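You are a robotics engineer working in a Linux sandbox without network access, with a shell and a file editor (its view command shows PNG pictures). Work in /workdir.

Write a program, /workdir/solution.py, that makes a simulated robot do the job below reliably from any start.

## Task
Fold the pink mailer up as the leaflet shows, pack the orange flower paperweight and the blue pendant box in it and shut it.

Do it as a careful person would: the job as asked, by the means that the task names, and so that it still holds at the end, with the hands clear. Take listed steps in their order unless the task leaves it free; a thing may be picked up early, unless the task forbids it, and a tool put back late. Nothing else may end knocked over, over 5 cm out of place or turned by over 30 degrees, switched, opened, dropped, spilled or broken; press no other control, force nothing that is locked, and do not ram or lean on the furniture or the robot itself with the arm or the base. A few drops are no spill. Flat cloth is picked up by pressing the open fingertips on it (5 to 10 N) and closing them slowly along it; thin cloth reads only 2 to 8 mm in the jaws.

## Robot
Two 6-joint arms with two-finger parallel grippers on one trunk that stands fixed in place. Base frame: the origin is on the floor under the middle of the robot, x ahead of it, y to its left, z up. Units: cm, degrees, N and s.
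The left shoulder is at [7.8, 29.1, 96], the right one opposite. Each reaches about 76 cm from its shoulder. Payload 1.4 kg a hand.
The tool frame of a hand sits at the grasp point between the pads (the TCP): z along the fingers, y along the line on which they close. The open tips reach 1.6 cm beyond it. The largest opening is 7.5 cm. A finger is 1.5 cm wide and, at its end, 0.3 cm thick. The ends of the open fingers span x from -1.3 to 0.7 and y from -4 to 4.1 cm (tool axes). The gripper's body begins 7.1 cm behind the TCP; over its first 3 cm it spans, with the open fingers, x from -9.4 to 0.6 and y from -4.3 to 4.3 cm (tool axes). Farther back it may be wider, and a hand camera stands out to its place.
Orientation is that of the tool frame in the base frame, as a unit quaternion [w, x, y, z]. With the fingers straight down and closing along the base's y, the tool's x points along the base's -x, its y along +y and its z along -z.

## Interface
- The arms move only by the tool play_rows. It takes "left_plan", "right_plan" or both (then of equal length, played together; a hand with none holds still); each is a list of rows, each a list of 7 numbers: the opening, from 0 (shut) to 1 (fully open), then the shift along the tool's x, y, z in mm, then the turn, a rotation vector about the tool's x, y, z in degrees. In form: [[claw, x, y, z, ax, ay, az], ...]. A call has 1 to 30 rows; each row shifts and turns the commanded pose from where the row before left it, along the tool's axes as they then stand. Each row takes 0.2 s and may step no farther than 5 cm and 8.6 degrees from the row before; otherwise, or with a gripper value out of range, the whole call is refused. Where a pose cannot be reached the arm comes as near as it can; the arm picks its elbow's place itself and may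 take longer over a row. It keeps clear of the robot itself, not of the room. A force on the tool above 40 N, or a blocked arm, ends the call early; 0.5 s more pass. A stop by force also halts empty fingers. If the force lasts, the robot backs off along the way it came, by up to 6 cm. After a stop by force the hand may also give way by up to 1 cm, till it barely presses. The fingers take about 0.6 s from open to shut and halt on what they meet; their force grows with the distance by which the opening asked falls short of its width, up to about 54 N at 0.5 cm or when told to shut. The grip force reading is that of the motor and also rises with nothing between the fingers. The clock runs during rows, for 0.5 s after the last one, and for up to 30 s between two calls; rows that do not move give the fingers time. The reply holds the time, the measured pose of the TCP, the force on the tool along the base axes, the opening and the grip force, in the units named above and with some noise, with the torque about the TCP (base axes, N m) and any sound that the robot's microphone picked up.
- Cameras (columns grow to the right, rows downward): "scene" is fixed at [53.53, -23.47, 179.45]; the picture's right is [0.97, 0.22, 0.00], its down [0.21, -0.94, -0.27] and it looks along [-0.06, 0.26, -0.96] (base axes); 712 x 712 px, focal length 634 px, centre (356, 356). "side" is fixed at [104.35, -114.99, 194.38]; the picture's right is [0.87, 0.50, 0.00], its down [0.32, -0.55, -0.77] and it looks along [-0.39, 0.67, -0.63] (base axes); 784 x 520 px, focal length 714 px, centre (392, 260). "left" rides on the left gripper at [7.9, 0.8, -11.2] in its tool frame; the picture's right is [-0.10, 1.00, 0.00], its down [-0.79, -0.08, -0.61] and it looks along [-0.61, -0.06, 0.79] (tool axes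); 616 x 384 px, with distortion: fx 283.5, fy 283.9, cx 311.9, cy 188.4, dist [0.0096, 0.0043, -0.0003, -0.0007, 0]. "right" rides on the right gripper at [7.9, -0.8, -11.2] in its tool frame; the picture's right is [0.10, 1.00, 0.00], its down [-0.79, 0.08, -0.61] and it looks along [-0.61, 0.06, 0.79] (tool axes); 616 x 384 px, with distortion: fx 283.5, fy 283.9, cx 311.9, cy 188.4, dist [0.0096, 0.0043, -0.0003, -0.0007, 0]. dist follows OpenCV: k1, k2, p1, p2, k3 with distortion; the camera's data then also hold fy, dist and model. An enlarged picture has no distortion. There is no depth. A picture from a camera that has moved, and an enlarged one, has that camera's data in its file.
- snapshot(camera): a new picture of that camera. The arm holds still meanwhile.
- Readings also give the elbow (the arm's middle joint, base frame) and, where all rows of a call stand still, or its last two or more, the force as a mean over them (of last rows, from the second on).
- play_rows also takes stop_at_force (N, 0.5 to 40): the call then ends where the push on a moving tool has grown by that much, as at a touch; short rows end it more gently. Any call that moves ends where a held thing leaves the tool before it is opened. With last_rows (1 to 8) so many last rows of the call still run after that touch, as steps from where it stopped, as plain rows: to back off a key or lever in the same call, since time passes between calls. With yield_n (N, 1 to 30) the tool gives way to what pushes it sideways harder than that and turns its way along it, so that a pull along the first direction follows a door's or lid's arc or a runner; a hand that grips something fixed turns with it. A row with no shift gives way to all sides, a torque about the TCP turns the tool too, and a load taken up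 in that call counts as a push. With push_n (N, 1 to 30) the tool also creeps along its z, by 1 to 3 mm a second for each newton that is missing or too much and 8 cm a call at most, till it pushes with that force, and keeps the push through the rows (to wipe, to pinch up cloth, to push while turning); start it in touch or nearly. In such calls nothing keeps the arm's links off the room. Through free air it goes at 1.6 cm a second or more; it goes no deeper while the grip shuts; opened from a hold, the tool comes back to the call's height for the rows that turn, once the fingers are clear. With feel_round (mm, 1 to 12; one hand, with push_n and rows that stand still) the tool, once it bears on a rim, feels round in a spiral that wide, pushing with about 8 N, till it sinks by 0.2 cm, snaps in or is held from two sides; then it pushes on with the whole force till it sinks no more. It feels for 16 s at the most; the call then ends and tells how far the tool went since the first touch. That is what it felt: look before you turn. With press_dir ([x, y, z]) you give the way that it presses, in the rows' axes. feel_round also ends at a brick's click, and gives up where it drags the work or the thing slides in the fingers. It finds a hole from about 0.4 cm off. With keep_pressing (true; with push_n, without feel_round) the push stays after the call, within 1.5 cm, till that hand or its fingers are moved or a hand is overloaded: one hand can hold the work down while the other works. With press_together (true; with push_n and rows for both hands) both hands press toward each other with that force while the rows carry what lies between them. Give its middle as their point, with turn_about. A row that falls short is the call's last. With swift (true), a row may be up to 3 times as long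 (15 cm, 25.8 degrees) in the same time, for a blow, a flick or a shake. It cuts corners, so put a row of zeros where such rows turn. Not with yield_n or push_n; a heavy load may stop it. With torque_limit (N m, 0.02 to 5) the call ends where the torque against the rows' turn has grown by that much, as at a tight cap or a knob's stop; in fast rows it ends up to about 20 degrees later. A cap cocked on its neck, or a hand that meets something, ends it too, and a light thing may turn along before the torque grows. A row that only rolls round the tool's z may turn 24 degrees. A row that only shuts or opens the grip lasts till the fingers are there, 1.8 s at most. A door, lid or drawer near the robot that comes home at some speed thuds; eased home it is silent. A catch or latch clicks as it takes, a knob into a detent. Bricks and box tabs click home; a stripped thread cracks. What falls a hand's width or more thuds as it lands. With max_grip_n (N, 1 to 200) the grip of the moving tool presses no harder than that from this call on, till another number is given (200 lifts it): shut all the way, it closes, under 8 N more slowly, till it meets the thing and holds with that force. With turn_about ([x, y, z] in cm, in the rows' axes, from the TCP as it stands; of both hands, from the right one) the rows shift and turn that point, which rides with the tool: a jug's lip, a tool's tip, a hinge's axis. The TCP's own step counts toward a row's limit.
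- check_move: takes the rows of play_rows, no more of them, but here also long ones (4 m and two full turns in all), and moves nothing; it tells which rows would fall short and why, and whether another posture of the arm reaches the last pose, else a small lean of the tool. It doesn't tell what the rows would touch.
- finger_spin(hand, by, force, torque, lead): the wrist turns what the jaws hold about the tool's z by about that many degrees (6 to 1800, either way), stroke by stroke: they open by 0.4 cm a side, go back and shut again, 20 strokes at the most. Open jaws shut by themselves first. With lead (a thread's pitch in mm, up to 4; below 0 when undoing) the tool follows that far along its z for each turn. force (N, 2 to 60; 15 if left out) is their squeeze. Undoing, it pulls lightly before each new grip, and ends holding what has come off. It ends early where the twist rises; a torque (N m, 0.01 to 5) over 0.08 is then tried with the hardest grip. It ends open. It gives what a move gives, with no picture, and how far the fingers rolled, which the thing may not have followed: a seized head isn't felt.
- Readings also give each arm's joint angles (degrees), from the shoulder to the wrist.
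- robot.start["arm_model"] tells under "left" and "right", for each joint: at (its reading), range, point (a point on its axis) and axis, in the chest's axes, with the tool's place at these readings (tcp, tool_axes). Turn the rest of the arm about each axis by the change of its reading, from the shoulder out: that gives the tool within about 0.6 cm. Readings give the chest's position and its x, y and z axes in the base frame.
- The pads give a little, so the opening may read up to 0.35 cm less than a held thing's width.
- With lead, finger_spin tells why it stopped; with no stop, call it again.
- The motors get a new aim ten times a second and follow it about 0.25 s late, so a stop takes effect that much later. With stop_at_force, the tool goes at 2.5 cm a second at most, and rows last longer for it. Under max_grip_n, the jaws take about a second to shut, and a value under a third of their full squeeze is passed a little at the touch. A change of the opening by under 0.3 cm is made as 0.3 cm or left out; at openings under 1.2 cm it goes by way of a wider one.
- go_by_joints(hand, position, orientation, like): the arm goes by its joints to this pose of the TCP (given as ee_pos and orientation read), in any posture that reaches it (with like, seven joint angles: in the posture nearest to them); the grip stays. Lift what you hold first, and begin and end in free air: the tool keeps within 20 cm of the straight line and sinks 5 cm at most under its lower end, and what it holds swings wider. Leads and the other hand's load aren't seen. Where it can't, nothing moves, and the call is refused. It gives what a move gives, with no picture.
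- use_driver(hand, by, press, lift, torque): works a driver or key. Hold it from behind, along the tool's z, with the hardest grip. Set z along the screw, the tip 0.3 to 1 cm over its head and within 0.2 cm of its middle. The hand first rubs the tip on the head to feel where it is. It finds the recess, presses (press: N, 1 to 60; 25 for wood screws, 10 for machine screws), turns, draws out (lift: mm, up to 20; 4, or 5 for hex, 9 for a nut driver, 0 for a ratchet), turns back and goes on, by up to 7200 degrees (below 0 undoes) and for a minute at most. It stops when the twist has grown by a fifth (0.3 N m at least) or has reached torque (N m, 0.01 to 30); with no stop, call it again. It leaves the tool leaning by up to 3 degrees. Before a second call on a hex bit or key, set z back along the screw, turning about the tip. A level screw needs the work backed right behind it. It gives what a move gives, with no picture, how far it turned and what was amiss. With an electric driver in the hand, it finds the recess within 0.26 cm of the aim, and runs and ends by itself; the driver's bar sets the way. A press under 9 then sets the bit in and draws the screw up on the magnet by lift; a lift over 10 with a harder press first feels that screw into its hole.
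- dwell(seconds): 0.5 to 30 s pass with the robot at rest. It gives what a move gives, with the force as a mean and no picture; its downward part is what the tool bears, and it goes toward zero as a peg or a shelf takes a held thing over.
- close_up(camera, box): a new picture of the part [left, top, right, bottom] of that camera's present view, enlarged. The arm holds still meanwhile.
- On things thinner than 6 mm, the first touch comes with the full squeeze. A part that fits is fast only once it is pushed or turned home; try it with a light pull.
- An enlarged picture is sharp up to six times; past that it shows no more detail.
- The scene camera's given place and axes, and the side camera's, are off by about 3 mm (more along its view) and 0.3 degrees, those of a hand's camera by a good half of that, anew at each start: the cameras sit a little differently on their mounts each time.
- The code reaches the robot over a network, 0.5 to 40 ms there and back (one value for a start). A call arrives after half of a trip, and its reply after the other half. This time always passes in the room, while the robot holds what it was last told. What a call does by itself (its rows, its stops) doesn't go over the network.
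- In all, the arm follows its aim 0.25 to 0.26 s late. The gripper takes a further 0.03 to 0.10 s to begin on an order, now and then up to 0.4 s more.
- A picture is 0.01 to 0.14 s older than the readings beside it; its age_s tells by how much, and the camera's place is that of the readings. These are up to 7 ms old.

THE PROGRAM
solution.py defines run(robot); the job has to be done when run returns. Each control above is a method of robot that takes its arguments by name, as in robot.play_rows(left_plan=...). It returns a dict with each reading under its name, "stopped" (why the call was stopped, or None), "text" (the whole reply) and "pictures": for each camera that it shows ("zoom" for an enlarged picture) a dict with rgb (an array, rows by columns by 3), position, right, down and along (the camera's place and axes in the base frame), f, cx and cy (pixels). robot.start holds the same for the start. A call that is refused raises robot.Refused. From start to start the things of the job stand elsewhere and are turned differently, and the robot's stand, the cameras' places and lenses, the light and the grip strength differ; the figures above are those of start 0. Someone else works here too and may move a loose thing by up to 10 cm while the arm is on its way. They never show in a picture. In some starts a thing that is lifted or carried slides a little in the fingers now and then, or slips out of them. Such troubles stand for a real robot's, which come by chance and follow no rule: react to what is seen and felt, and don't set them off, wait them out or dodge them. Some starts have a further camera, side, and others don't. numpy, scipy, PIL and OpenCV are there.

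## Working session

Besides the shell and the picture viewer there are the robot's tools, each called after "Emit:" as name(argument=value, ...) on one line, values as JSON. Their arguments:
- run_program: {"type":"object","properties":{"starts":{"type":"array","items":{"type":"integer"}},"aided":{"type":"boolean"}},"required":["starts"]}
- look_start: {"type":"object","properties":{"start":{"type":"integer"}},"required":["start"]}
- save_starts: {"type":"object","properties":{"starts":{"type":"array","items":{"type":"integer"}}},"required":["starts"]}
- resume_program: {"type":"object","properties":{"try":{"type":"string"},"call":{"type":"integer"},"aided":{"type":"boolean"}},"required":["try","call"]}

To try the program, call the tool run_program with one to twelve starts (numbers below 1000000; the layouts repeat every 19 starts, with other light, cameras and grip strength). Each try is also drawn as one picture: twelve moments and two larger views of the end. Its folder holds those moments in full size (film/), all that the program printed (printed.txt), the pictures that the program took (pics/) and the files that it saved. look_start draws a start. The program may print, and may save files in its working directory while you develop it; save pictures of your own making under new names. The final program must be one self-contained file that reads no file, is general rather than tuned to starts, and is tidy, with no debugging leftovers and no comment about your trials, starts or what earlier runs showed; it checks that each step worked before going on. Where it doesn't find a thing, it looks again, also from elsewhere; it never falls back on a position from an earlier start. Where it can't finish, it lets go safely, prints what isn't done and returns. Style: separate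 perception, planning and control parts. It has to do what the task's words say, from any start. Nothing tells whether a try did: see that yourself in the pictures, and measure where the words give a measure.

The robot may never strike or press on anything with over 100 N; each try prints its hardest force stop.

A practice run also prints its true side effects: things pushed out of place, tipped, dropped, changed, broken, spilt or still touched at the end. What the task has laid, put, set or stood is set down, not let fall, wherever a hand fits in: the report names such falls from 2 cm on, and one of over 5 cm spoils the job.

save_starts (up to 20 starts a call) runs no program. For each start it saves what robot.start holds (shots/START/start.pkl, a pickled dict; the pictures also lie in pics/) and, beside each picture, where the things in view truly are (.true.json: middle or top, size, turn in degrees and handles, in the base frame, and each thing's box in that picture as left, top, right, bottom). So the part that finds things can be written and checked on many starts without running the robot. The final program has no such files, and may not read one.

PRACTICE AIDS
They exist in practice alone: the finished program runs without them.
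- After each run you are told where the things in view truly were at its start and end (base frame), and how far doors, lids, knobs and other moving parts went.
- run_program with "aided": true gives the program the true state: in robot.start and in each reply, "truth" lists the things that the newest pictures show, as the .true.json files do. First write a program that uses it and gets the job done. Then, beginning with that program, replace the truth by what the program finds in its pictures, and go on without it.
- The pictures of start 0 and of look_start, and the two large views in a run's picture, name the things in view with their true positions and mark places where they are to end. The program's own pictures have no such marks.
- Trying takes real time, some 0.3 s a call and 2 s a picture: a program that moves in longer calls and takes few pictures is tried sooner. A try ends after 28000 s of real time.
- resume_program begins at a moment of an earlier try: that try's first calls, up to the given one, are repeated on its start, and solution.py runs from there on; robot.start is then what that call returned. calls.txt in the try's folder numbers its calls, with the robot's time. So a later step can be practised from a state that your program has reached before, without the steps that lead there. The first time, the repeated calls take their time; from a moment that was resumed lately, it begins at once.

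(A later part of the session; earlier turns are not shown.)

Emit:
run_program(starts=[38,39,40,41,42,43,44,45,46,48], aided=true)

```text
start 38: the program ran to its end; ended at 1709 s after 916 calls; force stops 1, the hardest at 40 N; side effects: none; picture: runs/089_start38/film.png
truly, at the start (base frame, cm): pink mailer middle [39.1, 13.8, 74.1], turned -58.0 degrees; orange flower paperweight middle [53.4, -9.9, 76.2], turned -124.0 degrees; pink mailer inside top [39.4, 14.0, 74.3], turned -58.0 degrees; blue pendant box middle [62.1, -15.8, 76.1], turned -119.0 degrees; pink mailer left outer wall middle [33.0, 23.5, 74.1], turned to -0.0 degrees (shut 90.0, open 0.0); pink mailer left wall top middle [31.4, 26.0, 74.1], turned to -0.0 degrees (shut 90.0, open 0.0); pink mailer left front ear middle [26.9, 18.8, 74.1], turned to -0.0 degrees (shut 90.0, open 0.0); pink mailer left back ear middle [39.9, 26.9, 74.1], turned to 0.0 degrees (shut 90.0, open 0.0); pink mailer left inner wall middle [29.9, 28.5, 74.1], turned to -0.0 degrees (shut 90.0, open 0.0); pink mailer front wall middle [32.5, 9.6, 74.1], turned to 0.0 degrees (shut 90.0, open 0.0); pink mailer back wall middle [45.7, 17.9, 74.1], turned to -0.0 degrees (shut 90.0, open 0.0); pink mailer left lid wing middle [47.1, 30.1, 74.1], turned to 0.0 degrees (shut 90.0, open 0.0); pink mailer lid middle [52.2, 21.9, 74.1], turned to -0.0 degrees (shut 90.0, open 0.0); pink mailer right outer wall middle [45.2, 4.0, 74.1], turned to -0.0 degrees (shut 90.0, open 0.0); pink mailer right front ear middle [38.2, 0.6, 74.1], turned to -0.0 degrees (shut 90.0, open 0.0); pink mailer right back ear middle [51.2, 8.7, 74.1], turned to 0.0 degrees (shut 90.0, open 0.0)
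truly, at the end (base frame, cm): pink mailer middle [43.6, 11.2, 74.1], turned -79.0 degrees; orange flower paperweight middle [44.7, 7.5, 75.4], turned -103.0 degrees; pink mailer inside top [44.0, 11.2, 74.3], turned -79.0 degrees; blue pendant box middle [43.3, 13.9, 75.3], turned -79.0 degrees; pink mailer left wall top middle [42.0, 19.5, 79.5], turned to 82.4 degrees (shut 90.0, open 0.0); pink mailer left front ear middle [39.1, 19.0, 76.7], turned to 89.4 degrees (shut 90.0, open 0.0); pink mailer left outer wall middle [42.0, 19.9, 76.8], turned to 89.5 degrees (shut 90.0, open 0.0); pink mailer left lid wing middle [42.2, 18.7, 77.3], turned to 90.2 degrees (shut 90.0, open 0.0); pink mailer left inner wall middle [42.1, 19.2, 77.0], turned to 96.8 degrees (shut 90.0, open 0.0); pink mailer left back ear middle [44.8, 20.0, 76.6], turned to 89.4 degrees (shut 90.0, open 0.0); pink mailer lid middle [43.7, 11.2, 79.2], turned to 91.3 degrees (shut 90.0, open 0.0); pink mailer front wall middle [38.5, 10.2, 76.8], turned to 89.3 degrees (shut 90.0, open 0.0); pink mailer tuck flap middle [38.8, 10.2, 76.7], turned to 88.2 degrees (shut 90.0, open 0.0); pink mailer back wall middle [48.6, 12.1, 76.8], turned to 91.2 degrees (shut 90.0, open 0.0); mailer leaflet middle [61.1, 44.1, 87.3], turned -34.0 degrees; pink mailer right wall top middle [45.2, 2.8, 79.5], turned to 80.4 degrees (shut 90.0, open 0.0)
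truly, parts that move: pink mailer left outer wall turns from 90 (shut) to 0 (open) degrees: -0 at the start, -0.1 to 90.5 on the way, 89.5 at the end; pink mailer left wall top turns from 90 (shut) to 0 (open) degrees: -0 at the start, -0.5 to 94.8 on the way, 82.4 at the end; pink mailer left front ear turns from 90 (shut) to 0 (open) degrees: -0 at the start, -69.9 to 152.3 on the way, 89.4 at the end; pink mailer left back ear turns from 90 (shut) to 0 (open) degrees: 0 at the start, 0 to 147.2 on the way, 89.4 at the end; pink mailer left inner wall turns from 90 (shut) to 0 (open) degrees: -0 at the start, -0 to 103.3 on the way, 96.8 at the end; pink mailer front wall turns from 90 (shut) to 0 (open) degrees: 0 at the start, 0 to 158.3 on the way, 89.3 at the end; pink mailer back wall turns from 90 (shut) to 0 (open) degrees: -0 at the start, -0.5 to 91.5 on the way, 91.2 at the end; pink mailer left lid wing turns from 90 (shut) to 0 (open) degrees: 0 at the start, 0 to 152.1 on the way, 90.2 at the end
 hand out of reach, approached as far as the arm can: row 1 (row 1: the arm would meet the other arm; short by 1.1 cm and 0.0 degrees)']
LOOK [ 35.6    8.74 -66.  ] FW=91 BW=91 RFE=96 RBE=88 ROW=91 RWT=53 RIW=120 RLW=94 LFE=83 LBE=89 LOW=90 LWT=62 LIW=130 LLW=91 cpu 2.8
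TRUE [ 35.5   8.3 -66. ] FW=91 BW=90 L=1 RFE=90 RBE=89 ROW=90 RWT=80 RIW=99 RLW=92 LFE=90 LBE=89 LOW=90 LWT=82 LIW=97 LLW=90 | err [0.1  0.44 0.  ] RFE=6 RWT=-27 RIW=22 LFE=-6 LWT=-20 LIW=32
MARK 848  stage 8 t 0 real 3229
STEP bend the tuck flap call 848
   find_place [ 44  12 -80] cpu 0.3
  move to [ 44  12 -80]
   plan_move (array([ 44.,  12., -80.]), 'left', np.float64(4.1), [array([ 3.  , -5.07,  3.3 ])]) cpu 0.2
   in_place [-0.01  0.03 -0.11] 0.92 132
LOOK [ 44.03  12.07 -79.41] FW=92 BW=91 RFE=96 RBE=88 ROW=90 RWT=53 RIW=120 RLW=94 LFE=84 LBE=89 LOW=89 LWT=61 LIW=130 LLW=91 cpu 1.9
TRUE [ 44.   11.6 -80. ] FW=91 BW=90 L=1 RFE=90 RBE=89 ROW=90 RWT=80 RIW=99 RLW=92 LFE=90 LBE=89 LOW=90 LWT=82 LIW=97 LLW=90 | err [0.03 0.47 0.59] RFE=6 RWT=-27 RIW=22 LFE=-6 LWT=-20 LIW=32
MARK 861  stage 8 t 0 real 3267
  plan right 20
   in_place [-0.01  0.06 -0.11] 0.92 132
LOOK [ 44.29  12.18 -79.92] FW=91 BW=91 L=-2 TF=47 RFE=92 RBE=88 ROW=91 RWT=53 RIW=121 RLW=94 LFE=82 LBE=89 LOW=89 LWT=62 LIW=130 LLW=90 cpu 5.7
TRUE [ 44.3  11.7 -80. ] FW=91 BW=90 L=-1 TF=46 RFE=90 RBE=89 ROW=90 RWT=80 RIW=99 RLW=92 LFE=89 LBE=89 LOW=90 LWT=82 LIW=97 LLW=90 | err [-0.01  0.48  0.08] RWT=-28 RIW=22 LFE=-7 LWT=-21 LIW=33
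MARK 884  stage 8 t 0 real 3385
STEP fold in the tuck flap call 884
  plan left 3
   in_place [-0.01  0.03  0.04] 0.91 165
LOOK [ 43.82  11.73 -80.55] FW=91 BW=91 L=32 TF=82 RFE=96 RBE=88 ROW=91 RWT=53 RIW=121 RLW=93 LFE=96 LBE=89 LOW=90 LWT=61 LIW=130 LLW=91 cpu 11.3
TRUE [ 43.8  11.2 -81. ] FW=91 BW=91 L=31 TF=82 RFE=90 RBE=89 ROW=90 RWT=80 RIW=99 RLW=92 LFE=89 LBE=89 LOW=90 LWT=82 LIW=97 LLW=90 | err [0.02 0.53 0.45] RFE=6 RWT=-27 RIW=22 LFE=7 LWT=-21 LIW=33
MARK 896  stage 8 t 0 real 3459
STEP shut the lid call 896
  plan left 0
   in_place [0.   0.01 0.03] 0.77 132
LOOK [ 43.66  11.66 -79.06] FW=90 BW=91 L=91 TF=83 RFE=96 RBE=88 ROW=90 RWT=53 RIW=121 RLW=74 LFE=88 LBE=89 LOW=90 LWT=59 LIW=132 LLW=65 cpu 12.8
TRUE [ 43.6  11.2 -79. ] FW=89 BW=91 L=91 TF=88 RFE=90 RBE=89 ROW=90 RWT=80 RIW=99 RLW=92 LFE=89 LBE=89 LOW=90 LWT=82 LIW=97 LLW=90 | err [ 0.06  0.46 -0.06] TF=-5 RFE=6 RWT=-28 RIW=22 RLW=-18 LWT=-23 LIW=35 LLW=-26
MARK 916  stage 8 t 0 real 3539

start 39: the program ran to its end; ended at 1875 s after 935 calls; force stops 0; side effects: none; picture: runs/089_start39/film.png
truly, at the start (base frame, cm): pink mailer middle [38.4, 5.9, 74.1], turned -64.0 degrees; orange flower paperweight middle [62.3, -12.0, 76.2], turned -70.0 degrees; pink mailer inside top [38.8, 6.1, 74.3], turned -64.0 degrees; blue pendant box middle [72.1, -8.4, 76.1], turned -65.0 degrees; pink mailer left outer wall middle [33.4, 16.3, 74.1], turned to -0.0 degrees (shut 90.0, open 0.0); pink mailer left front ear middle [26.8, 12.2, 74.1], turned to -0.0 degrees (shut 90.0, open 0.0); pink mailer left wall top middle [32.1, 18.9, 74.1], turned to -0.0 degrees (shut 90.0, open 0.0); pink mailer left inner wall middle [30.8, 21.6, 74.1], turned to -0.0 degrees (shut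 90.0, open 0.0); pink mailer left back ear middle [40.6, 18.9, 74.1], turned to 0.0 degrees (shut 90.0, open 0.0); pink mailer front wall middle [31.4, 2.5, 74.1], turned to 0.0 degrees (shut 90.0, open 0.0); pink mailer right front ear middle [36.2, -7.1, 74.1], turned to -0.0 degrees (shut 90.0, open 0.0); pink mailer right inner wall middle [46.0, -9.7, 74.1], turned to -0.0 degrees (shut 90.0, open 0.0); pink mailer back wall middle [45.5, 9.3, 74.1], turned to -0.0 degrees (shut 90.0, open 0.0); pink mailer right wall top middle [44.8, -7.1, 74.1], turned to -0.0 degrees (shut 90.0, open 0.0); pink mailer right outer wall middle [43.5, -4.4, 74.1], turned to -0.0 degrees (shut 90.0, open 0.0); pink mailer left lid wing middle [48.2, 21.4, 74.1], turned to 0.0 degrees (shut 90.0, open 0.0)
truly, at the end (base frame, cm): pink mailer middle [46.2, 11.9, 74.1], turned -89.0 degrees; orange flower paperweight middle [46.1, 8.1, 75.4], turned -60.0 degrees; pink mailer inside top [46.6, 11.9, 74.3], turned -89.0 degrees; blue pendant box middle [45.7, 15.1, 75.3], turned -89.0 degrees; pink mailer tuck flap middle [41.0, 11.8, 84.3], turned to 59.7 degrees (shut 90.0, open 0.0); pink mailer left lid wing middle [45.9, 19.5, 80.8], turned to 91.2 degrees (shut 90.0, open 0.0); pink mailer left wall top middle [46.1, 20.4, 79.5], turned to 81.1 degrees (shut 90.0, open 0.0); pink mailer left front ear middle [43.2, 20.3, 76.6], turned to 89.5 degrees (shut 90.0, open 0.0); pink mailer left outer wall middle [46.1, 20.7, 76.8], turned to 89.5 degrees (shut 90.0, open 0.0); pink mailer left inner wall middle [46.1, 20.0, 77.0], turned to 98.1 degrees (shut 90.0, open 0.0); pink mailer lid middle [47.2, 11.9, 82.4], turned to 53.2 degrees (shut 90.0, open 0.0); pink mailer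 left back ear middle [49.0, 20.4, 76.6], turned to 89.5 degrees (shut 90.0, open 0.0); pink mailer front wall middle [41.1, 11.8, 76.8], turned to 90.8 degrees (shut 90.0, open 0.0); mailer leaflet middle [63.1, 40.2, 87.3], turned -39.0 degrees; pink mailer right lid wing middle [46.1, 4.2, 80.8], turned to 92.7 degrees (shut 90.0, open 0.0); pink mailer back wall middle [51.3, 11.9, 76.8], turned to 91.2 degrees (shut 90.0, open 0.0)
truly, parts that move: pink mailer left outer wall turns from 90 (shut) to 0 (open) degrees: -0 at the start, -0.1 to 90.6 on the way, 89.5 at the end; pink mailer left front ear turns from 90 (shut) to 0 (open) degrees: -0 at the start, -76.6 to 154.7 on the way, 89.5 at the end; pink mailer left wall top turns from 90 (shut) to 0 (open) degrees: -0 at the start, -0 to 93.7 on the way, 81.1 at the end; pink mailer left inner wall turns from 90 (shut) to 0 (open) degrees: -0 at the start, -0 to 107.4 on the way, 98.1 at the end; pink mailer left back ear turns from 90 (shut) to 0 (open) degrees: 0 at the start, 0 to 150.8 on the way, 89.5 at the end; pink mailer front wall turns from 90 (shut) to 0 (open) degrees: 0 at the start, 0 to 160.3 on the way, 90.8 at the end; pink mailer right front ear turns from 90 (shut) to 0 (open) degrees: -0 at the start, -76.6 to 147.1 on the way, 89.5 at the end; pink mailer right inner wall turns from 90 (shut) to 0 (open) degrees: -0 at the start, -0.1 to 109.3 on the way, 97.6 at the end
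 FW=92 BW=91 L=53 TF=61 RFE=104 RBE=92 ROW=90 RWT=53 RIW=102 RLW=93 LFE=83 LBE=88 LOW=90 LWT=86 LIW=104 LLW=93 cpu 6.0
TRUE [ 45.3  12.  -90. ] FW=91 BW=91 L=53 TF=60 RFE=90 RBE=89 ROW=90 RWT=82 RIW=98 RLW=93 LFE=90 LBE=90 LOW=90 LWT=81 LIW=98 LLW=91 | err [-0.66  0.08 -0.15] RFE=14 RBE=3 RWT=-29 RIW=4 LFE=-7 LWT=5 LIW=6
MARK 850  stage 8 t 0 real 3263
STEP shut the lid call 850
   find_place [ 42   9 -80] cpu 0.3
  move to [ 42   9 -80]
   plan_move (array([ 42.,   9., -80.]), 'left', np.float64(211.8), [array([ 3.  , -5.02,  3.3 ])]) cpu 1.7
  plan left 0
   in_place [ 0.    0.04 -0.1 ] 0.67 108
LOOK [ 45.03  11.99 -89.87] FW=92 BW=92 L=53 TF=60 RFE=104 RBE=92 ROW=90 RWT=53 RIW=102 RLW=94 LFE=83 LBE=88 LOW=90 LWT=86 LIW=104 LLW=93 cpu 6.2
TRUE [ 45.7  11.9 -90. ] FW=91 BW=91 L=53 TF=59 RFE=90 RBE=89 ROW=90 RWT=82 RIW=98 RLW=93 LFE=90 LBE=90 LOW=90 LWT=81 LIW=98 LLW=91 | err [-0.67  0.09  0.13] RFE=14 RBE=3 RWT=-29 RIW=4 LFE=-7 LWT=5 LIW=6
MARK 872  stage 8 t 0 real 3337
STEP shut the lid call 872
  plan left 0
LOOK [ 45.2   11.98 -89.6 ] FW=92 BW=92 L=53 TF=60 RFE=104 RBE=92 ROW=90 RWT=53 RIW=102 RLW=94 LFE=83 LBE=88 LOW=90 LWT=86 LIW=104 LLW=93 cpu 6.5
TRUE [ 45.8  11.9 -90. ] FW=91 BW=91 L=53 TF=60 RFE=90 RBE=89 ROW=90 RWT=82 RIW=98 RLW=93 LFE=90 LBE=90 LOW=90 LWT=81 LIW=98 LLW=91 | err [-0.6   0.08  0.4 ] RFE=14 RBE=3 RWT=-29 RIW=4 LFE=-7 LWT=5 LIW=6
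MARK 893  stage 8 t 0 real 3405
STEP shut the lid call 893
   find_place [ 42   9 -80] cpu 0.3
  move to [ 42   9 -80]
   plan_move (array([ 43.6 ,  10.49, -84.8 ]), 'left', np.float64(211.7), [array([ 3.  , -5.03,  3.3 ])]) cpu 1.8
  plan left 0
LOOK [ 45.47  11.97 -89.54] FW=93 BW=92 L=53 TF=60 RFE=104 RBE=92 ROW=89 RWT=53 RIW=102 RLW=94 LFE=83 LBE=88 LOW=90 LWT=86 LIW=104 LLW=93 cpu 6.7
TRUE [ 46.1  11.9 -89. ] FW=91 BW=91 L=53 TF=59 RFE=90 RBE=89 ROW=90 RWT=82 RIW=98 RLW=93 LFE=90 LBE=90 LOW=90 LWT=81 LIW=98 LLW=91 | err [-0.63  0.07 -0.54] RFE=14 RBE=3 RWT=-28 RIW=4 LFE=-7 LWT=5 LIW=6
MARK 914  stage 8 t 0 real 3478
STEP shut the lid call 914
  plan left 0
LOOK [ 45.53  11.96 -89.47] FW=93 BW=92 L=53 TF=60 RFE=104 RBE=92 ROW=89 RWT=53 RIW=102 RLW=94 LFE=83 LBE=88 LOW=90 LWT=86 LIW=104 LLW=93 cpu 7.0
TRUE [ 46.2  11.9 -89. ] FW=91 BW=91 L=53 TF=60 RFE=90 RBE=89 ROW=90 RWT=82 RIW=98 RLW=93 LFE=90 LBE=90 LOW=90 LWT=81 LIW=98 LLW=91 | err [-0.67  0.06 -0.47] RFE=14 RBE=3 RWT=-28 RIW=4 LFE=-6 LWT=5 LIW=6
MARK 935  stage 8 t 0 real 3550
STUCK failed to shut the lid

start 40: the program ran to its end; ended at 1508 s after 784 calls; force stops 0; side effects: none; picture: runs/089_start40/film.png
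truly, at the start (base frame, cm): pink mailer middle [32.1, 16.1, 74.1], turned -15.0 degrees; orange flower paperweight middle [55.0, -10.1, 76.2], turned -26.0 degrees; pink mailer inside top [32.2, 16.5, 74.3], turned -15.0 degrees; blue pendant box middle [59.6, -0.7, 76.1], turned -21.0 degrees; pink mailer back wall middle [34.1, 23.7, 74.1], turned to -0.0 degrees (shut 90.0, open 0.0); pink mailer lid middle [36.1, 31.0, 74.1], turned to -0.0 degrees (shut 90.0, open 0.0); pink mailer left back ear middle [23.7, 26.3, 74.1], turned to 0.0 degrees (shut 90.0, open 0.0); pink mailer right back ear middle [44.4, 20.8, 74.1], turned to 0.0 degrees (shut 90.0, open 0.0); pink mailer left outer wall middle [21.0, 19.0, 74.1], turned to -0.0 degrees (shut 90.0, open 0.0); pink mailer left lid wing middle [26.8, 33.6, 74.1], turned to 0.0 degrees (shut 90.0, open 0.0); pink mailer right outer wall middle [43.2, 13.2, 74.1], turned to -0.0 degrees (shut 90.0, open 0.0); pink mailer front wall middle [30.1, 8.6, 74.1], turned to 0.0 degrees (shut 90.0, open 0.0); pink mailer right lid wing middle [45.4, 28.7, 74.1], turned to 0.0 degrees (shut 90.0, open 0.0); pink mailer left wall top middle [18.1, 19.8, 74.1], turned to -0.0 degrees (shut 90.0, open 0.0); pink mailer tuck flap middle [37.9, 38.1, 74.1], turned to -0.0 degrees (shut 90.0, open 0.0); pink mailer right wall top middle [46.1, 12.4, 74.1], turned to -0.0 degrees (shut 90.0, open 0.0)
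truly, at the end (base frame, cm): pink mailer middle [43.6, 11.2, 74.1], turned -80.0 degrees; orange flower paperweight middle [43.9, 8.1, 75.4], turned 14.0 degrees; pink mailer inside top [44.0, 11.3, 74.3], turned -80.0 degrees; blue pendant box middle [42.8, 14.4, 75.3], turned -80.0 degrees; pink mailer left wall top middle [42.1, 19.6, 79.5], turned to 79.5 degrees (shut 90.0, open 0.0); pink mailer left front ear middle [39.2, 19.1, 76.7], turned to 89.4 degrees (shut 90.0, open 0.0); pink mailer left outer wall middle [42.1, 20.0, 76.8], turned to 89.6 degrees (shut 90.0, open 0.0); pink mailer left lid wing middle [42.4, 18.8, 77.3], turned to 91.4 degrees (shut 90.0, open 0.0); pink mailer left inner wall middle [42.2, 19.3, 77.0], turned to 99.6 degrees (shut 90.0, open 0.0); pink mailer left back ear middle [45.0, 20.1, 76.6], turned to 89.5 degrees (shut 90.0, open 0.0); pink mailer lid middle [43.7, 11.3, 79.2], turned to 91.3 degrees (shut 90.0, open 0.0); pink mailer front wall middle [38.5, 10.3, 76.8], turned to 89.2 degrees (shut 90.0, open 0.0); pink mailer tuck flap middle [38.8, 10.4, 76.7], turned to 88.2 degrees (shut 90.0, open 0.0); pink mailer back wall middle [48.6, 12.1, 76.8], turned to 91.3 degrees (shut 90.0, open 0.0); mailer leaflet middle [64.2, 37.7, 87.3], turned -50.0 degrees; pink mailer right wall top middle [45.1, 2.9, 79.5], turned to 80.3 degrees (shut 90.0, open 0.0)
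truly, parts that move: pink mailer back wall turns from 90 (shut) to 0 (open) degrees: -0 at the start, -0.1 to 91.5 on the way, 91.3 at the end; pink mailer lid turns from 90 (shut) to 0 (open) degrees: -0 at the start, -2.4 to 91.4 on the way, 91.3 at the end; pink mailer left back ear turns from 90 (shut) to 0 (open) degrees: 0 at the start, -2 to 151.7 on the way, 89.5 at the end; pink mailer right back ear turns from 90 (shut) to 0 (open) degrees: 0 at the start, 0 to 152.5 on the way, 89.4 at the end; pink mailer left outer wall turns from 90 (shut) to 0 (open) degrees: -0 at the start, -0.1 to 90.5 on the way, 89.6 at the end; pink mailer left lid wing turns from 90 (shut) to 0 (open) degrees: 0 at the start, 0 to 154 on the way, 91.4 at the end; pink mailer right outer wall turns from 90 (shut) to 0 (open) degrees: -0 at the start, -0.1 to 90.6 on the way, 89.6 at the end; pink mailer front wall turns from 90 (shut) to 0 (open) degrees: 0 at the start, 0 to 158.9 on the way, 89.2 at the end
of reach, approached as far as the arm can: row 9 (row 9: the arm would meet the other arm; short by 0.2 cm and 4.0 degrees)']
Trying to bend the tuck flap: an arm fell short
LOOK [ 38.61  14.96 -79.76] FW=92 BW=92 TF=8 RFE=96 RBE=91 ROW=90 RWT=51 RIW=123 RLW=92 LFE=84 LBE=91 LOW=90 LWT=66 LIW=97 LLW=92 cpu 1.7
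TRUE [ 38.5  14.9 -80. ] FW=91 BW=90 L=2 TF=6 RFE=89 RBE=89 ROW=90 RWT=80 RIW=99 RLW=91 LFE=89 LBE=89 LOW=90 LWT=80 LIW=99 LLW=92 | err [0.11 0.06 0.24] RFE=7 RWT=-29 RIW=24 LFE=-6 LWT=-14
MARK 718  stage 8 t 0 real 2796
STEP bend the tuck flap call 718
   find_place [ 44  12 -80] cpu 0.4
  move to [ 44  12 -80]
   plan_move (array([ 44.,  12., -80.]), 'right', np.float64(6.8), [array([-3.  , -5.06,  3.3 ])]) cpu 0.2
   in_place [-0.01  0.01  0.12] 0.49 122
LOOK [ 43.84  12.17 -79.93] FW=91 BW=91 TF=7 RFE=92 RBE=91 ROW=90 RWT=51 RIW=124 RLW=92 LFE=96 LBE=91 LOW=90 LWT=66 LIW=97 LLW=91 cpu 2.7
TRUE [ 43.7  12.1 -80. ] FW=91 BW=90 L=1 TF=6 RFE=90 RBE=89 ROW=90 RWT=80 RIW=99 RLW=91 LFE=90 LBE=90 LOW=90 LWT=80 LIW=99 LLW=92 | err [0.14 0.07 0.07] RWT=-30 RIW=25 LFE=6 LWT=-15
MARK 730  stage 8 t 0 real 2831
  plan right 22
   in_place [-0.01  0.02 -0.03] 0.94 144
LOOK [ 43.81  12.04 -79.75] FW=91 BW=91 TF=51 RFE=92 RBE=91 ROW=90 RWT=51 RIW=124 RLW=92 LFE=96 LBE=91 LOW=90 LWT=65 LIW=97 LLW=92 cpu 3.3
TRUE [ 43.7  12.  -80. ] FW=91 BW=90 L=1 TF=51 RFE=90 RBE=89 ROW=90 RWT=80 RIW=99 RLW=91 LFE=89 LBE=89 LOW=90 LWT=80 LIW=100 LLW=91 | err [0.11 0.04 0.25] RWT=-30 RIW=25 LFE=7 LWT=-14
MARK 752  stage 8 t 0 real 2950
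STEP fold in the tuck flap call 752
  plan left 2
   in_place [-0.01  0.   -0.01] 0.96 239
LOOK [ 43.88  11.3  -80.29] FW=92 BW=91 L=31 TF=86 RFE=92 RBE=91 ROW=90 RWT=51 RIW=124 RLW=93 LFE=96 LBE=91 LOW=90 LWT=64 LIW=97 LLW=92 cpu 9.2
TRUE [ 43.7  11.2 -80. ] FW=91 BW=91 L=31 TF=83 RFE=90 RBE=89 ROW=90 RWT=80 RIW=99 RLW=91 LFE=90 LBE=90 LOW=90 LWT=80 LIW=100 LLW=91 | err [ 0.18  0.1  -0.29] RWT=-29 RIW=26 LFE=6 LWT=-15
MARK 764  stage 8 t 0 real 3020
STEP shut the lid call 764
  plan left 0
   in_place [ 0.   -0.   -0.13] 0.55 118
LOOK [ 43.72  11.28 -79.89] FW=90 BW=91 L=90 TF=85 RFE=92 RBE=91 ROW=90 RWT=51 RIW=125 RLW=75 LFE=96 LBE=91 LOW=90 LWT=63 LIW=97 LLW=63 cpu 5.2
TRUE [ 43.6  11.2 -80. ] FW=89 BW=91 L=91 TF=88 RFE=89 RBE=89 ROW=90 RWT=80 RIW=99 RLW=91 LFE=89 LBE=90 LOW=90 LWT=80 LIW=100 LLW=91 | err [0.12 0.08 0.11] TF=-4 RWT=-29 RIW=26 RLW=-16 LFE=6 LWT=-16 LLW=-29
MARK 784  stage 8 t 0 real 3089

start 41: the program ran to its end; ended at 1323 s after 672 calls; force stops 0; side effects: none; picture: runs/089_start41/film.png
truly, at the start (base frame, cm): pink mailer middle [41.2, 17.9, 74.1], turned -63.0 degrees; orange flower paperweight middle [43.4, -19.4, 76.2], turned -81.0 degrees; pink mailer inside top [41.6, 18.1, 74.3], turned -63.0 degrees; blue pendant box middle [53.8, -17.8, 76.1], turned -76.0 degrees; pink mailer front wall middle [34.3, 14.3, 74.1], turned to 0.0 degrees (shut 90.0, open 0.0); pink mailer left front ear middle [29.5, 23.9, 74.1], turned to -0.0 degrees (shut 90.0, open 0.0); pink mailer left outer wall middle [35.9, 28.1, 74.1], turned to -0.0 degrees (shut 90.0, open 0.0); pink mailer right front ear middle [39.3, 4.8, 74.1], turned to -0.0 degrees (shut 90.0, open 0.0); pink mailer left wall top middle [34.6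, 30.8, 74.1], turned to -0.0 degrees (shut 90.0, open 0.0); pink mailer back wall middle [48.2, 21.5, 74.1], turned to -0.0 degrees (shut 90.0, open 0.0); pink mailer right outer wall middle [46.5, 7.7, 74.1], turned to -0.0 degrees (shut 90.0, open 0.0); pink mailer left back ear middle [43.1, 30.9, 74.1], turned to 0.0 degrees (shut 90.0, open 0.0); pink mailer left inner wall middle [33.2, 33.3, 74.1], turned to -0.0 degrees (shut 90.0, open 0.0); pink mailer right wall top middle [47.8, 5.0, 74.1], turned to -0.0 degrees (shut 90.0, open 0.0); pink mailer right back ear middle [52.9, 11.9, 74.1], turned to 0.0 degrees (shut 90.0, open 0.0); pink mailer right inner wall middle [49.2, 2.4, 74.1], turned to -0.0 degrees (shut 90.0, open 0.0)
truly, at the end (base frame, cm): pink mailer middle [42.3, 14.2, 74.1], turned -89.0 degrees; orange flower paperweight middle [43.0, 10.2, 75.4], turned -12.0 degrees; pink mailer inside top [42.7, 14.2, 74.3], turned -89.0 degrees; blue pendant box middle [42.6, 16.6, 75.3], turned -89.0 degrees; pink mailer left wall top middle [42.2, 22.7, 79.5], turned to 87.3 degrees (shut 90.0, open 0.0); pink mailer left lid wing middle [41.9, 22.0, 79.6], turned to 88.1 degrees (shut 90.0, open 0.0); pink mailer left front ear middle [39.3, 22.7, 76.6], turned to 89.4 degrees (shut 90.0, open 0.0); pink mailer tuck flap middle [37.8, 14.1, 80.9], turned to 103.1 degrees (shut 90.0, open 0.0); pink mailer left outer wall middle [42.2, 23.0, 76.8], turned to 89.5 degrees (shut 90.0, open 0.0); pink mailer left inner wall middle [42.2, 22.3, 76.9], turned to 91.9 degrees (shut 90.0, open 0.0); pink mailer lid middle [42.8, 14.2, 81.3], turned to 68.1 degrees (shut 90.0, open 0.0); pink mailer left back ear middle [45.1, 22.7, 76.7], turned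 to 89.4 degrees (shut 90.0, open 0.0); pink mailer front wall middle [37.2, 14.1, 76.8], turned to 90.7 degrees (shut 90.0, open 0.0); pink mailer back wall middle [47.4, 14.2, 76.8], turned to 89.9 degrees (shut 90.0, open 0.0); purple gift board middle [49.3, -18.5, 74.5], turned -81.0 degrees; pink mailer right lid wing middle [42.1, 6.4, 79.6], turned to 88.6 degrees (shut 90.0, open 0.0)
truly, parts that move: pink mailer front wall turns from 90 (shut) to 0 (open) degrees: 0 at the start, 0 to 159.2 on the way, 90.7 at the end; pink mailer left front ear turns from 90 (shut) to 0 (open) degrees: -0 at the start, -73 to 147.2 on the way, 89.4 at the end; pink mailer left outer wall turns from 90 (shut) to 0 (open) degrees: -0 at the start, -0.2 to 90.6 on the way, 89.5 at the end; pink mailer right front ear turns from 90 (shut) to 0 (open) degrees: -0 at the start, -73 to 172 on the way, 89.5 at the end; pink mailer left wall top turns from 90 (shut) to 0 (open) degrees: -0 at the start, -0.5 to 91.5 on the way, 87.3 at the end; pink mailer back wall turns from 90 (shut) to 0 (open) degrees: -0 at the start, -0 to 91.4 on the way, 89.9 at the end; pink mailer right outer wall turns from 90 (shut) to 0 (open) degrees: -0 at the start, -0.1 to 90.9 on the way, 89.5 at the end; pink mailer left back ear turns from 90 (shut) to 0 (open) degrees: 0 at the start, 0 to 150.9 on the way, 89.4 at the end
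 0 real 2197
STEP fold in the right lid wing call 571
  plan right 15
   in_place [ 0.    0.   -0.08] 0.89 123
LOOK [ 42.19  14.18 -84.74] FW=91 BW=91 L=-1 RFE=92 RBE=89 ROW=90 RWT=52 RIW=100 RLW=64 LFE=92 LBE=91 LOW=89 LWT=73 LIW=103 LLW=88 cpu 4.3
TRUE [ 42.2  14.4 -85. ] FW=91 BW=90 RFE=90 RBE=89 ROW=90 RWT=82 RIW=97 RLW=63 LFE=89 LBE=89 LOW=90 LWT=85 LIW=94 LLW=87 | err [-0.01 -0.22  0.26] RWT=-30 RIW=3 LWT=-13 LIW=10
MARK 592  stage 7 t 0 real 2326
STEP fold in the right lid wing call 592
  plan right 16
   in_place [ 0.    0.   -0.03] 0.85 127
LOOK [ 42.45  14.27 -86.73] FW=91 BW=92 L=-1 RFE=100 RBE=89 ROW=90 RWT=52 RIW=100 RLW=91 LFE=92 LBE=91 LOW=89 LWT=73 LIW=103 LLW=88 cpu 5.5
TRUE [ 42.5  14.5 -87. ] FW=91 BW=90 RFE=90 RBE=89 ROW=90 RWT=82 RIW=97 RLW=90 LFE=89 LBE=89 LOW=90 LWT=88 LIW=91 LLW=87 | err [-0.05 -0.23  0.27] RFE=11 RWT=-30 RIW=3 LWT=-15 LIW=12
MARK 613  stage 7 t 0 real 2462
STAGE tuck the lid in
STEP bend the tuck flap call 613
  plan right 23
   in_place [ 0.   -0.   -0.07] 0.91 136
LOOK [ 42.79  14.5  -88.65] FW=91 BW=91 L=-3 TF=45 RFE=100 RBE=89 ROW=90 RWT=52 RIW=100 RLW=87 LFE=92 LBE=91 LOW=89 LWT=73 LIW=103 LLW=88 cpu 2.0
TRUE [ 42.8  14.7 -88. ] FW=91 BW=90 L=-1 TF=44 RFE=90 RBE=89 ROW=90 RWT=82 RIW=97 RLW=86 LFE=89 LBE=89 LOW=90 LWT=87 LIW=92 LLW=87 | err [-0.01 -0.2  -0.65] RFE=11 RWT=-30 RIW=3 LWT=-14 LIW=11
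MARK 638  stage 8 t 0 real 2587
STEP fold in the tuck flap call 638
  plan left 11
   in_place [ 0.01 -0.01 -0.09] 0.58 175
TEXT 644 ['stopped in row 25 (left hand): the held thing left the tool; the commanded pose is now the measured one']
LOOK [ 42.79  13.96 -89.28] FW=91 BW=92 L=28 TF=85 RFE=100 RBE=89 ROW=90 RWT=53 RIW=100 RLW=89 LFE=92 LBE=91 LOW=89 LWT=73 LIW=103 LLW=88 cpu 4.9
TRUE [ 42.8  14.2 -89. ] FW=91 BW=91 L=28 TF=83 RFE=90 RBE=89 ROW=90 RWT=82 RIW=97 RLW=88 LFE=89 LBE=89 LOW=90 LWT=87 LIW=92 LLW=88 | err [-0.01 -0.24 -0.28] RFE=11 RWT=-29 RIW=3 LWT=-14 LIW=11
MARK 652  stage 8 t 0 real 2653
STEP shut the lid call 652
  plan left 0
   in_place [ 0.   -0.01 -0.03] 0.55 141
LOOK [ 42.22  13.98 -89.46] FW=91 BW=91 L=92 TF=83 RFE=100 RBE=89 ROW=90 RWT=53 RIW=100 RLW=66 LFE=92 LBE=91 LOW=90 LWT=73 LIW=103 LLW=75 cpu 5.4
TRUE [ 42.3  14.2 -89. ] FW=91 BW=90 L=68 TF=103 RFE=90 RBE=89 ROW=90 RWT=82 RIW=97 RLW=89 LFE=89 LBE=89 LOW=90 LWT=87 LIW=92 LLW=88 | err [-0.08 -0.22 -0.46] L=24 TF=-20 RFE=11 RWT=-29 RIW=3 RLW=-23 LWT=-14 LIW=11 LLW=-13
MARK 672  stage 8 t 0 real 2735

start 42: the program ran to its end; ended at 1428 s after 699 calls; force stops 0; side effects: none; picture: runs/089_start42/film.png
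truly, at the start (base frame, cm): pink mailer middle [33.0, 10.8, 74.1], turned -62.0 degrees; orange flower paperweight middle [59.1, -12.7, 76.2], turned 30.0 degrees; pink mailer inside top [33.3, 11.0, 74.3], turned -62.0 degrees; blue pendant box middle [53.8, -3.6, 76.1], turned 35.0 degrees; pink mailer front wall middle [26.1, 7.2, 74.1], turned to 0.0 degrees (shut 90.0, open 0.0); pink mailer left outer wall middle [27.7, 21.0, 74.1], turned to -0.0 degrees (shut 90.0, open 0.0); pink mailer left front ear middle [21.2, 16.8, 74.1], turned to -0.0 degrees (shut 90.0, open 0.0); pink mailer back wall middle [39.9, 14.4, 74.1], turned to -0.0 degrees (shut 90.0, open 0.0); pink mailer left wall top middle [26.3, 23.6, 74.1], turned to -0.0 degrees (shut 90.0, open 0.0); pink mailer left back ear middle [34.8, 23.8, 74.1], turned to 0.0 degrees (shut 90.0, open 0.0); pink mailer left inner wall middle [25.0, 26.2, 74.1], turned to -0.0 degrees (shut 90.0, open 0.0); pink mailer right outer wall middle [38.3, 0.6, 74.1], turned to -0.0 degrees (shut 90.0, open 0.0); pink mailer right front ear middle [31.2, -2.3, 74.1], turned to -0.0 degrees (shut 90.0, open 0.0); pink mailer right back ear middle [44.7, 4.8, 74.1], turned to 0.0 degrees (shut 90.0, open 0.0); pink mailer lid middle [46.7, 17.9, 74.1], turned to -0.0 degrees (shut 90.0, open 0.0); pink mailer left lid wing middle [42.3, 26.5, 74.1], turned to 0.0 degrees (shut 90.0, open 0.0)
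truly, at the end (base frame, cm): pink mailer middle [38.9, 11.6, 74.1], turned -82.0 degrees; orange flower paperweight middle [39.6, 7.9, 75.4], turned 30.0 degrees; pink mailer inside top [39.3, 11.6, 74.3], turned -82.0 degrees; blue pendant box middle [38.5, 14.7, 75.3], turned 97.0 degrees; pink mailer left wall top middle [37.7, 20.0, 79.5], turned to 80.9 degrees (shut 90.0, open 0.0); pink mailer left front ear middle [34.8, 19.6, 76.7], turned to 89.4 degrees (shut 90.0, open 0.0); pink mailer left outer wall middle [37.6, 20.3, 76.8], turned to 89.5 degrees (shut 90.0, open 0.0); pink mailer left lid wing middle [37.8, 19.2, 77.3], turned to 90.9 degrees (shut 90.0, open 0.0); pink mailer left inner wall middle [37.7, 19.6, 77.0], turned to 98.2 degrees (shut 90.0, open 0.0); pink mailer left back ear middle [40.5, 20.4, 76.6], turned to 89.5 degrees (shut 90.0, open 0.0); pink mailer lid middle [38.9, 11.6, 79.2], turned to 91.2 degrees (shut 90.0, open 0.0); pink mailer front wall middle [33.8, 10.8, 76.8], turned to 89.3 degrees (shut 90.0, open 0.0); pink mailer tuck flap middle [34.0, 10.9, 76.7], turned to 88.3 degrees (shut 90.0, open 0.0); pink mailer back wall middle [43.9, 12.3, 76.8], turned to 91.2 degrees (shut 90.0, open 0.0); pink mailer right wall top middle [40.1, 3.1, 79.5], turned to 80.8 degrees (shut 90.0, open 0.0); pink mailer right lid wing middle [40.0, 3.9, 77.3], turned to 88.8 degrees (shut 90.0, open 0.0)
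truly, parts that move: pink mailer front wall turns from 90 (shut) to 0 (open) degrees: 0 at the start, 0 to 159.8 on the way, 89.3 at the end; pink mailer left outer wall turns from 90 (shut) to 0 (open) degrees: -0 at the start, -0.1 to 90.6 on the way, 89.5 at the end; pink mailer left front ear turns from 90 (shut) to 0 (open) degrees: -0 at the start, -74.9 to 150.1 on the way, 89.4 at the end; pink mailer back wall turns from 90 (shut) to 0 (open) degrees: -0 at the start, -0.4 to 91.5 on the way, 91.2 at the end; pink mailer left wall top turns from 90 (shut) to 0 (open) degrees: -0 at the start, -0.2 to 95 on the way, 80.9 at the end; pink mailer left back ear turns from 90 (shut) to 0 (open) degrees: 0 at the start, 0 to 150.9 on the way, 89.5 at the end; pink mailer left inner wall turns from 90 (shut) to 0 (open) degrees: -0 at the start, -0 to 103.9 on the way, 98.2 at the end; pink mailer right outer wall turns from 90 (shut) to 0 (open) degrees: -0 at the start, -0.1 to 90.6 on the way, 89.5 at the end
0 LWT=23 LIW=124 LLW=92 cpu 2.1
TRUE [ 39.2  12.2 -80. ] FW=91 BW=90 RFE=90 RBE=89 ROW=90 RWT=81 RIW=98 LFE=90 LBE=89 LOW=90 LWT=81 LIW=98 LLW=91 | err [ 0.71 -0.18  0.22] RWT=-33 LWT=-58 LIW=26
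MARK 601  stage 7 t 0 real 2412
  plan right 15
   in_place [-0.    0.01  0.01] 0.94 103
LOOK [ 39.89  11.75 -80.1 ] FW=91 BW=90 L=-2 RFE=88 RBE=89 ROW=92 RWT=49 RIW=100 RLW=64 LFE=90 LBE=91 LOW=90 LWT=22 LIW=124 LLW=92 cpu 3.3
TRUE [ 39.2  11.9 -80. ] FW=91 BW=90 L=-1 RFE=90 RBE=89 ROW=90 RWT=81 RIW=98 RLW=63 LFE=89 LBE=89 LOW=90 LWT=81 LIW=98 LLW=91 | err [ 0.69 -0.15 -0.1 ] RWT=-32 LWT=-59 LIW=26
MARK 623  stage 7 t 0 real 2534
STEP fold in the right lid wing call 623
  plan right 16
   in_place [-0.    0.02  0.2 ] 0.93 153
LOOK [ 39.93  11.67 -80.2 ] FW=92 BW=91 L=-2 RFE=88 RBE=89 ROW=92 RWT=50 RIW=100 RLW=93 LFE=90 LBE=91 LOW=90 LWT=21 LIW=125 LLW=92 cpu 3.2
TRUE [ 39.2  11.9 -80. ] FW=91 BW=90 RFE=90 RBE=89 ROW=90 RWT=81 RIW=98 RLW=91 LFE=89 LBE=89 LOW=90 LWT=81 LIW=98 LLW=91 | err [ 0.73 -0.23 -0.2 ] RWT=-31 LWT=-60 LIW=27
MARK 644  stage 7 t 0 real 2641
STAGE tuck the lid in
STEP bend the tuck flap call 644
  plan right 25
   in_place [0.   0.02 0.11] 0.91 112
LOOK [ 39.92  11.85 -81.5 ] FW=91 BW=91 L=-2 TF=44 RFE=108 RBE=89 ROW=92 RWT=50 RIW=100 RLW=86 LFE=90 LBE=91 LOW=90 LWT=21 LIW=125 LLW=92 cpu 3.1
TRUE [ 39.2  12.1 -81. ] FW=91 BW=90 L=-1 TF=43 RFE=90 RBE=89 ROW=90 RWT=81 RIW=98 RLW=84 LFE=89 LBE=89 LOW=90 LWT=81 LIW=98 LLW=91 | err [ 0.72 -0.25 -0.5 ] RFE=18 RWT=-30 LWT=-60 LIW=27
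MARK 667  stage 8 t 0 real 2765
STEP fold in the tuck flap call 667
  plan left 4
   in_place [0.   0.   0.12] 0.93 176
LOOK [ 39.77  11.44 -81.99] FW=91 BW=91 L=33 TF=86 RFE=108 RBE=89 ROW=91 RWT=51 RIW=100 RLW=88 LFE=90 LBE=91 LOW=90 LWT=21 LIW=125 LLW=92 cpu 4.5
TRUE [ 39.   11.6 -82. ] FW=91 BW=91 L=32 TF=84 RFE=89 RBE=89 ROW=90 RWT=81 RIW=98 RLW=88 LFE=89 LBE=89 LOW=90 LWT=81 LIW=98 LLW=91 | err [ 0.77 -0.16  0.01] RFE=19 RWT=-30 LWT=-60 LIW=27
MARK 679  stage 8 t 0 real 2830
STEP shut the lid call 679
  plan left 0
   in_place [0.01 0.02 0.02] 0.63 135
LOOK [ 39.59  11.4  -81.87] FW=90 BW=92 L=89 TF=88 RFE=108 RBE=89 ROW=91 RWT=51 RIW=100 RLW=72 LFE=90 LBE=91 LOW=91 LWT=20 LIW=126 LLW=63 cpu 5.6
TRUE [ 38.9  11.6 -82. ] FW=89 BW=91 L=91 TF=88 RFE=89 RBE=89 ROW=90 RWT=81 RIW=98 RLW=89 LFE=89 LBE=90 LOW=90 LWT=81 LIW=98 LLW=91 | err [ 0.69 -0.2   0.13] RFE=19 RWT=-30 RLW=-17 LWT=-61 LIW=27 LLW=-27
MARK 699  stage 8 t 0 real 2896

start 43: the program ran to its end; ended at 1763 s after 908 calls; force stops 0; side effects: none; picture: runs/089_start43/film.png
truly, at the start (base frame, cm): pink mailer middle [34.5, 20.2, 74.2], turned -128.0 degrees; orange flower paperweight middle [35.7, -9.7, 76.2], turned -130.0 degrees; pink mailer inside top [34.8, 20.0, 74.3], turned -128.0 degrees; blue pendant box middle [43.7, -16.4, 76.1], turned -125.0 degrees; pink mailer front wall middle [28.3, 24.9, 74.2], turned to -0.0 degrees (shut 90.0, open 0.0); pink mailer left front ear middle [34.9, 33.4, 74.2], turned to -0.0 degrees (shut 90.0, open 0.0); pink mailer left outer wall middle [41.5, 29.3, 74.2], turned to 0.0 degrees (shut 90.0, open 0.0); pink mailer back wall middle [40.7, 15.4, 74.2], turned to 0.0 degrees (shut 90.0, open 0.0); pink mailer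 right front ear middle [21.9, 16.4, 74.2], turned to -0.0 degrees (shut 90.0, open 0.0); pink mailer right outer wall middle [27.5, 11.1, 74.2], turned to -0.0 degrees (shut 90.0, open 0.0); pink mailer left wall top middle [43.3, 31.7, 74.2], turned to 0.0 degrees (shut 90.0, open 0.0); pink mailer left back ear middle [47.1, 24.0, 74.1], turned to 0.0 degrees (shut 90.0, open 0.0); pink mailer right wall top middle [25.7, 8.7, 74.2], turned to -0.0 degrees (shut 90.0, open 0.0); pink mailer right back ear middle [34.0, 7.0, 74.2], turned to -0.0 degrees (shut 90.0, open 0.0); pink mailer left inner wall middle [45.1, 34.0, 74.2], turned to 0.0 degrees (shut 90.0, open 0.0); pink mailer right inner wall middle [23.9, 6.4, 74.2], turned to -0.0 degrees (shut 90.0, open 0.0)
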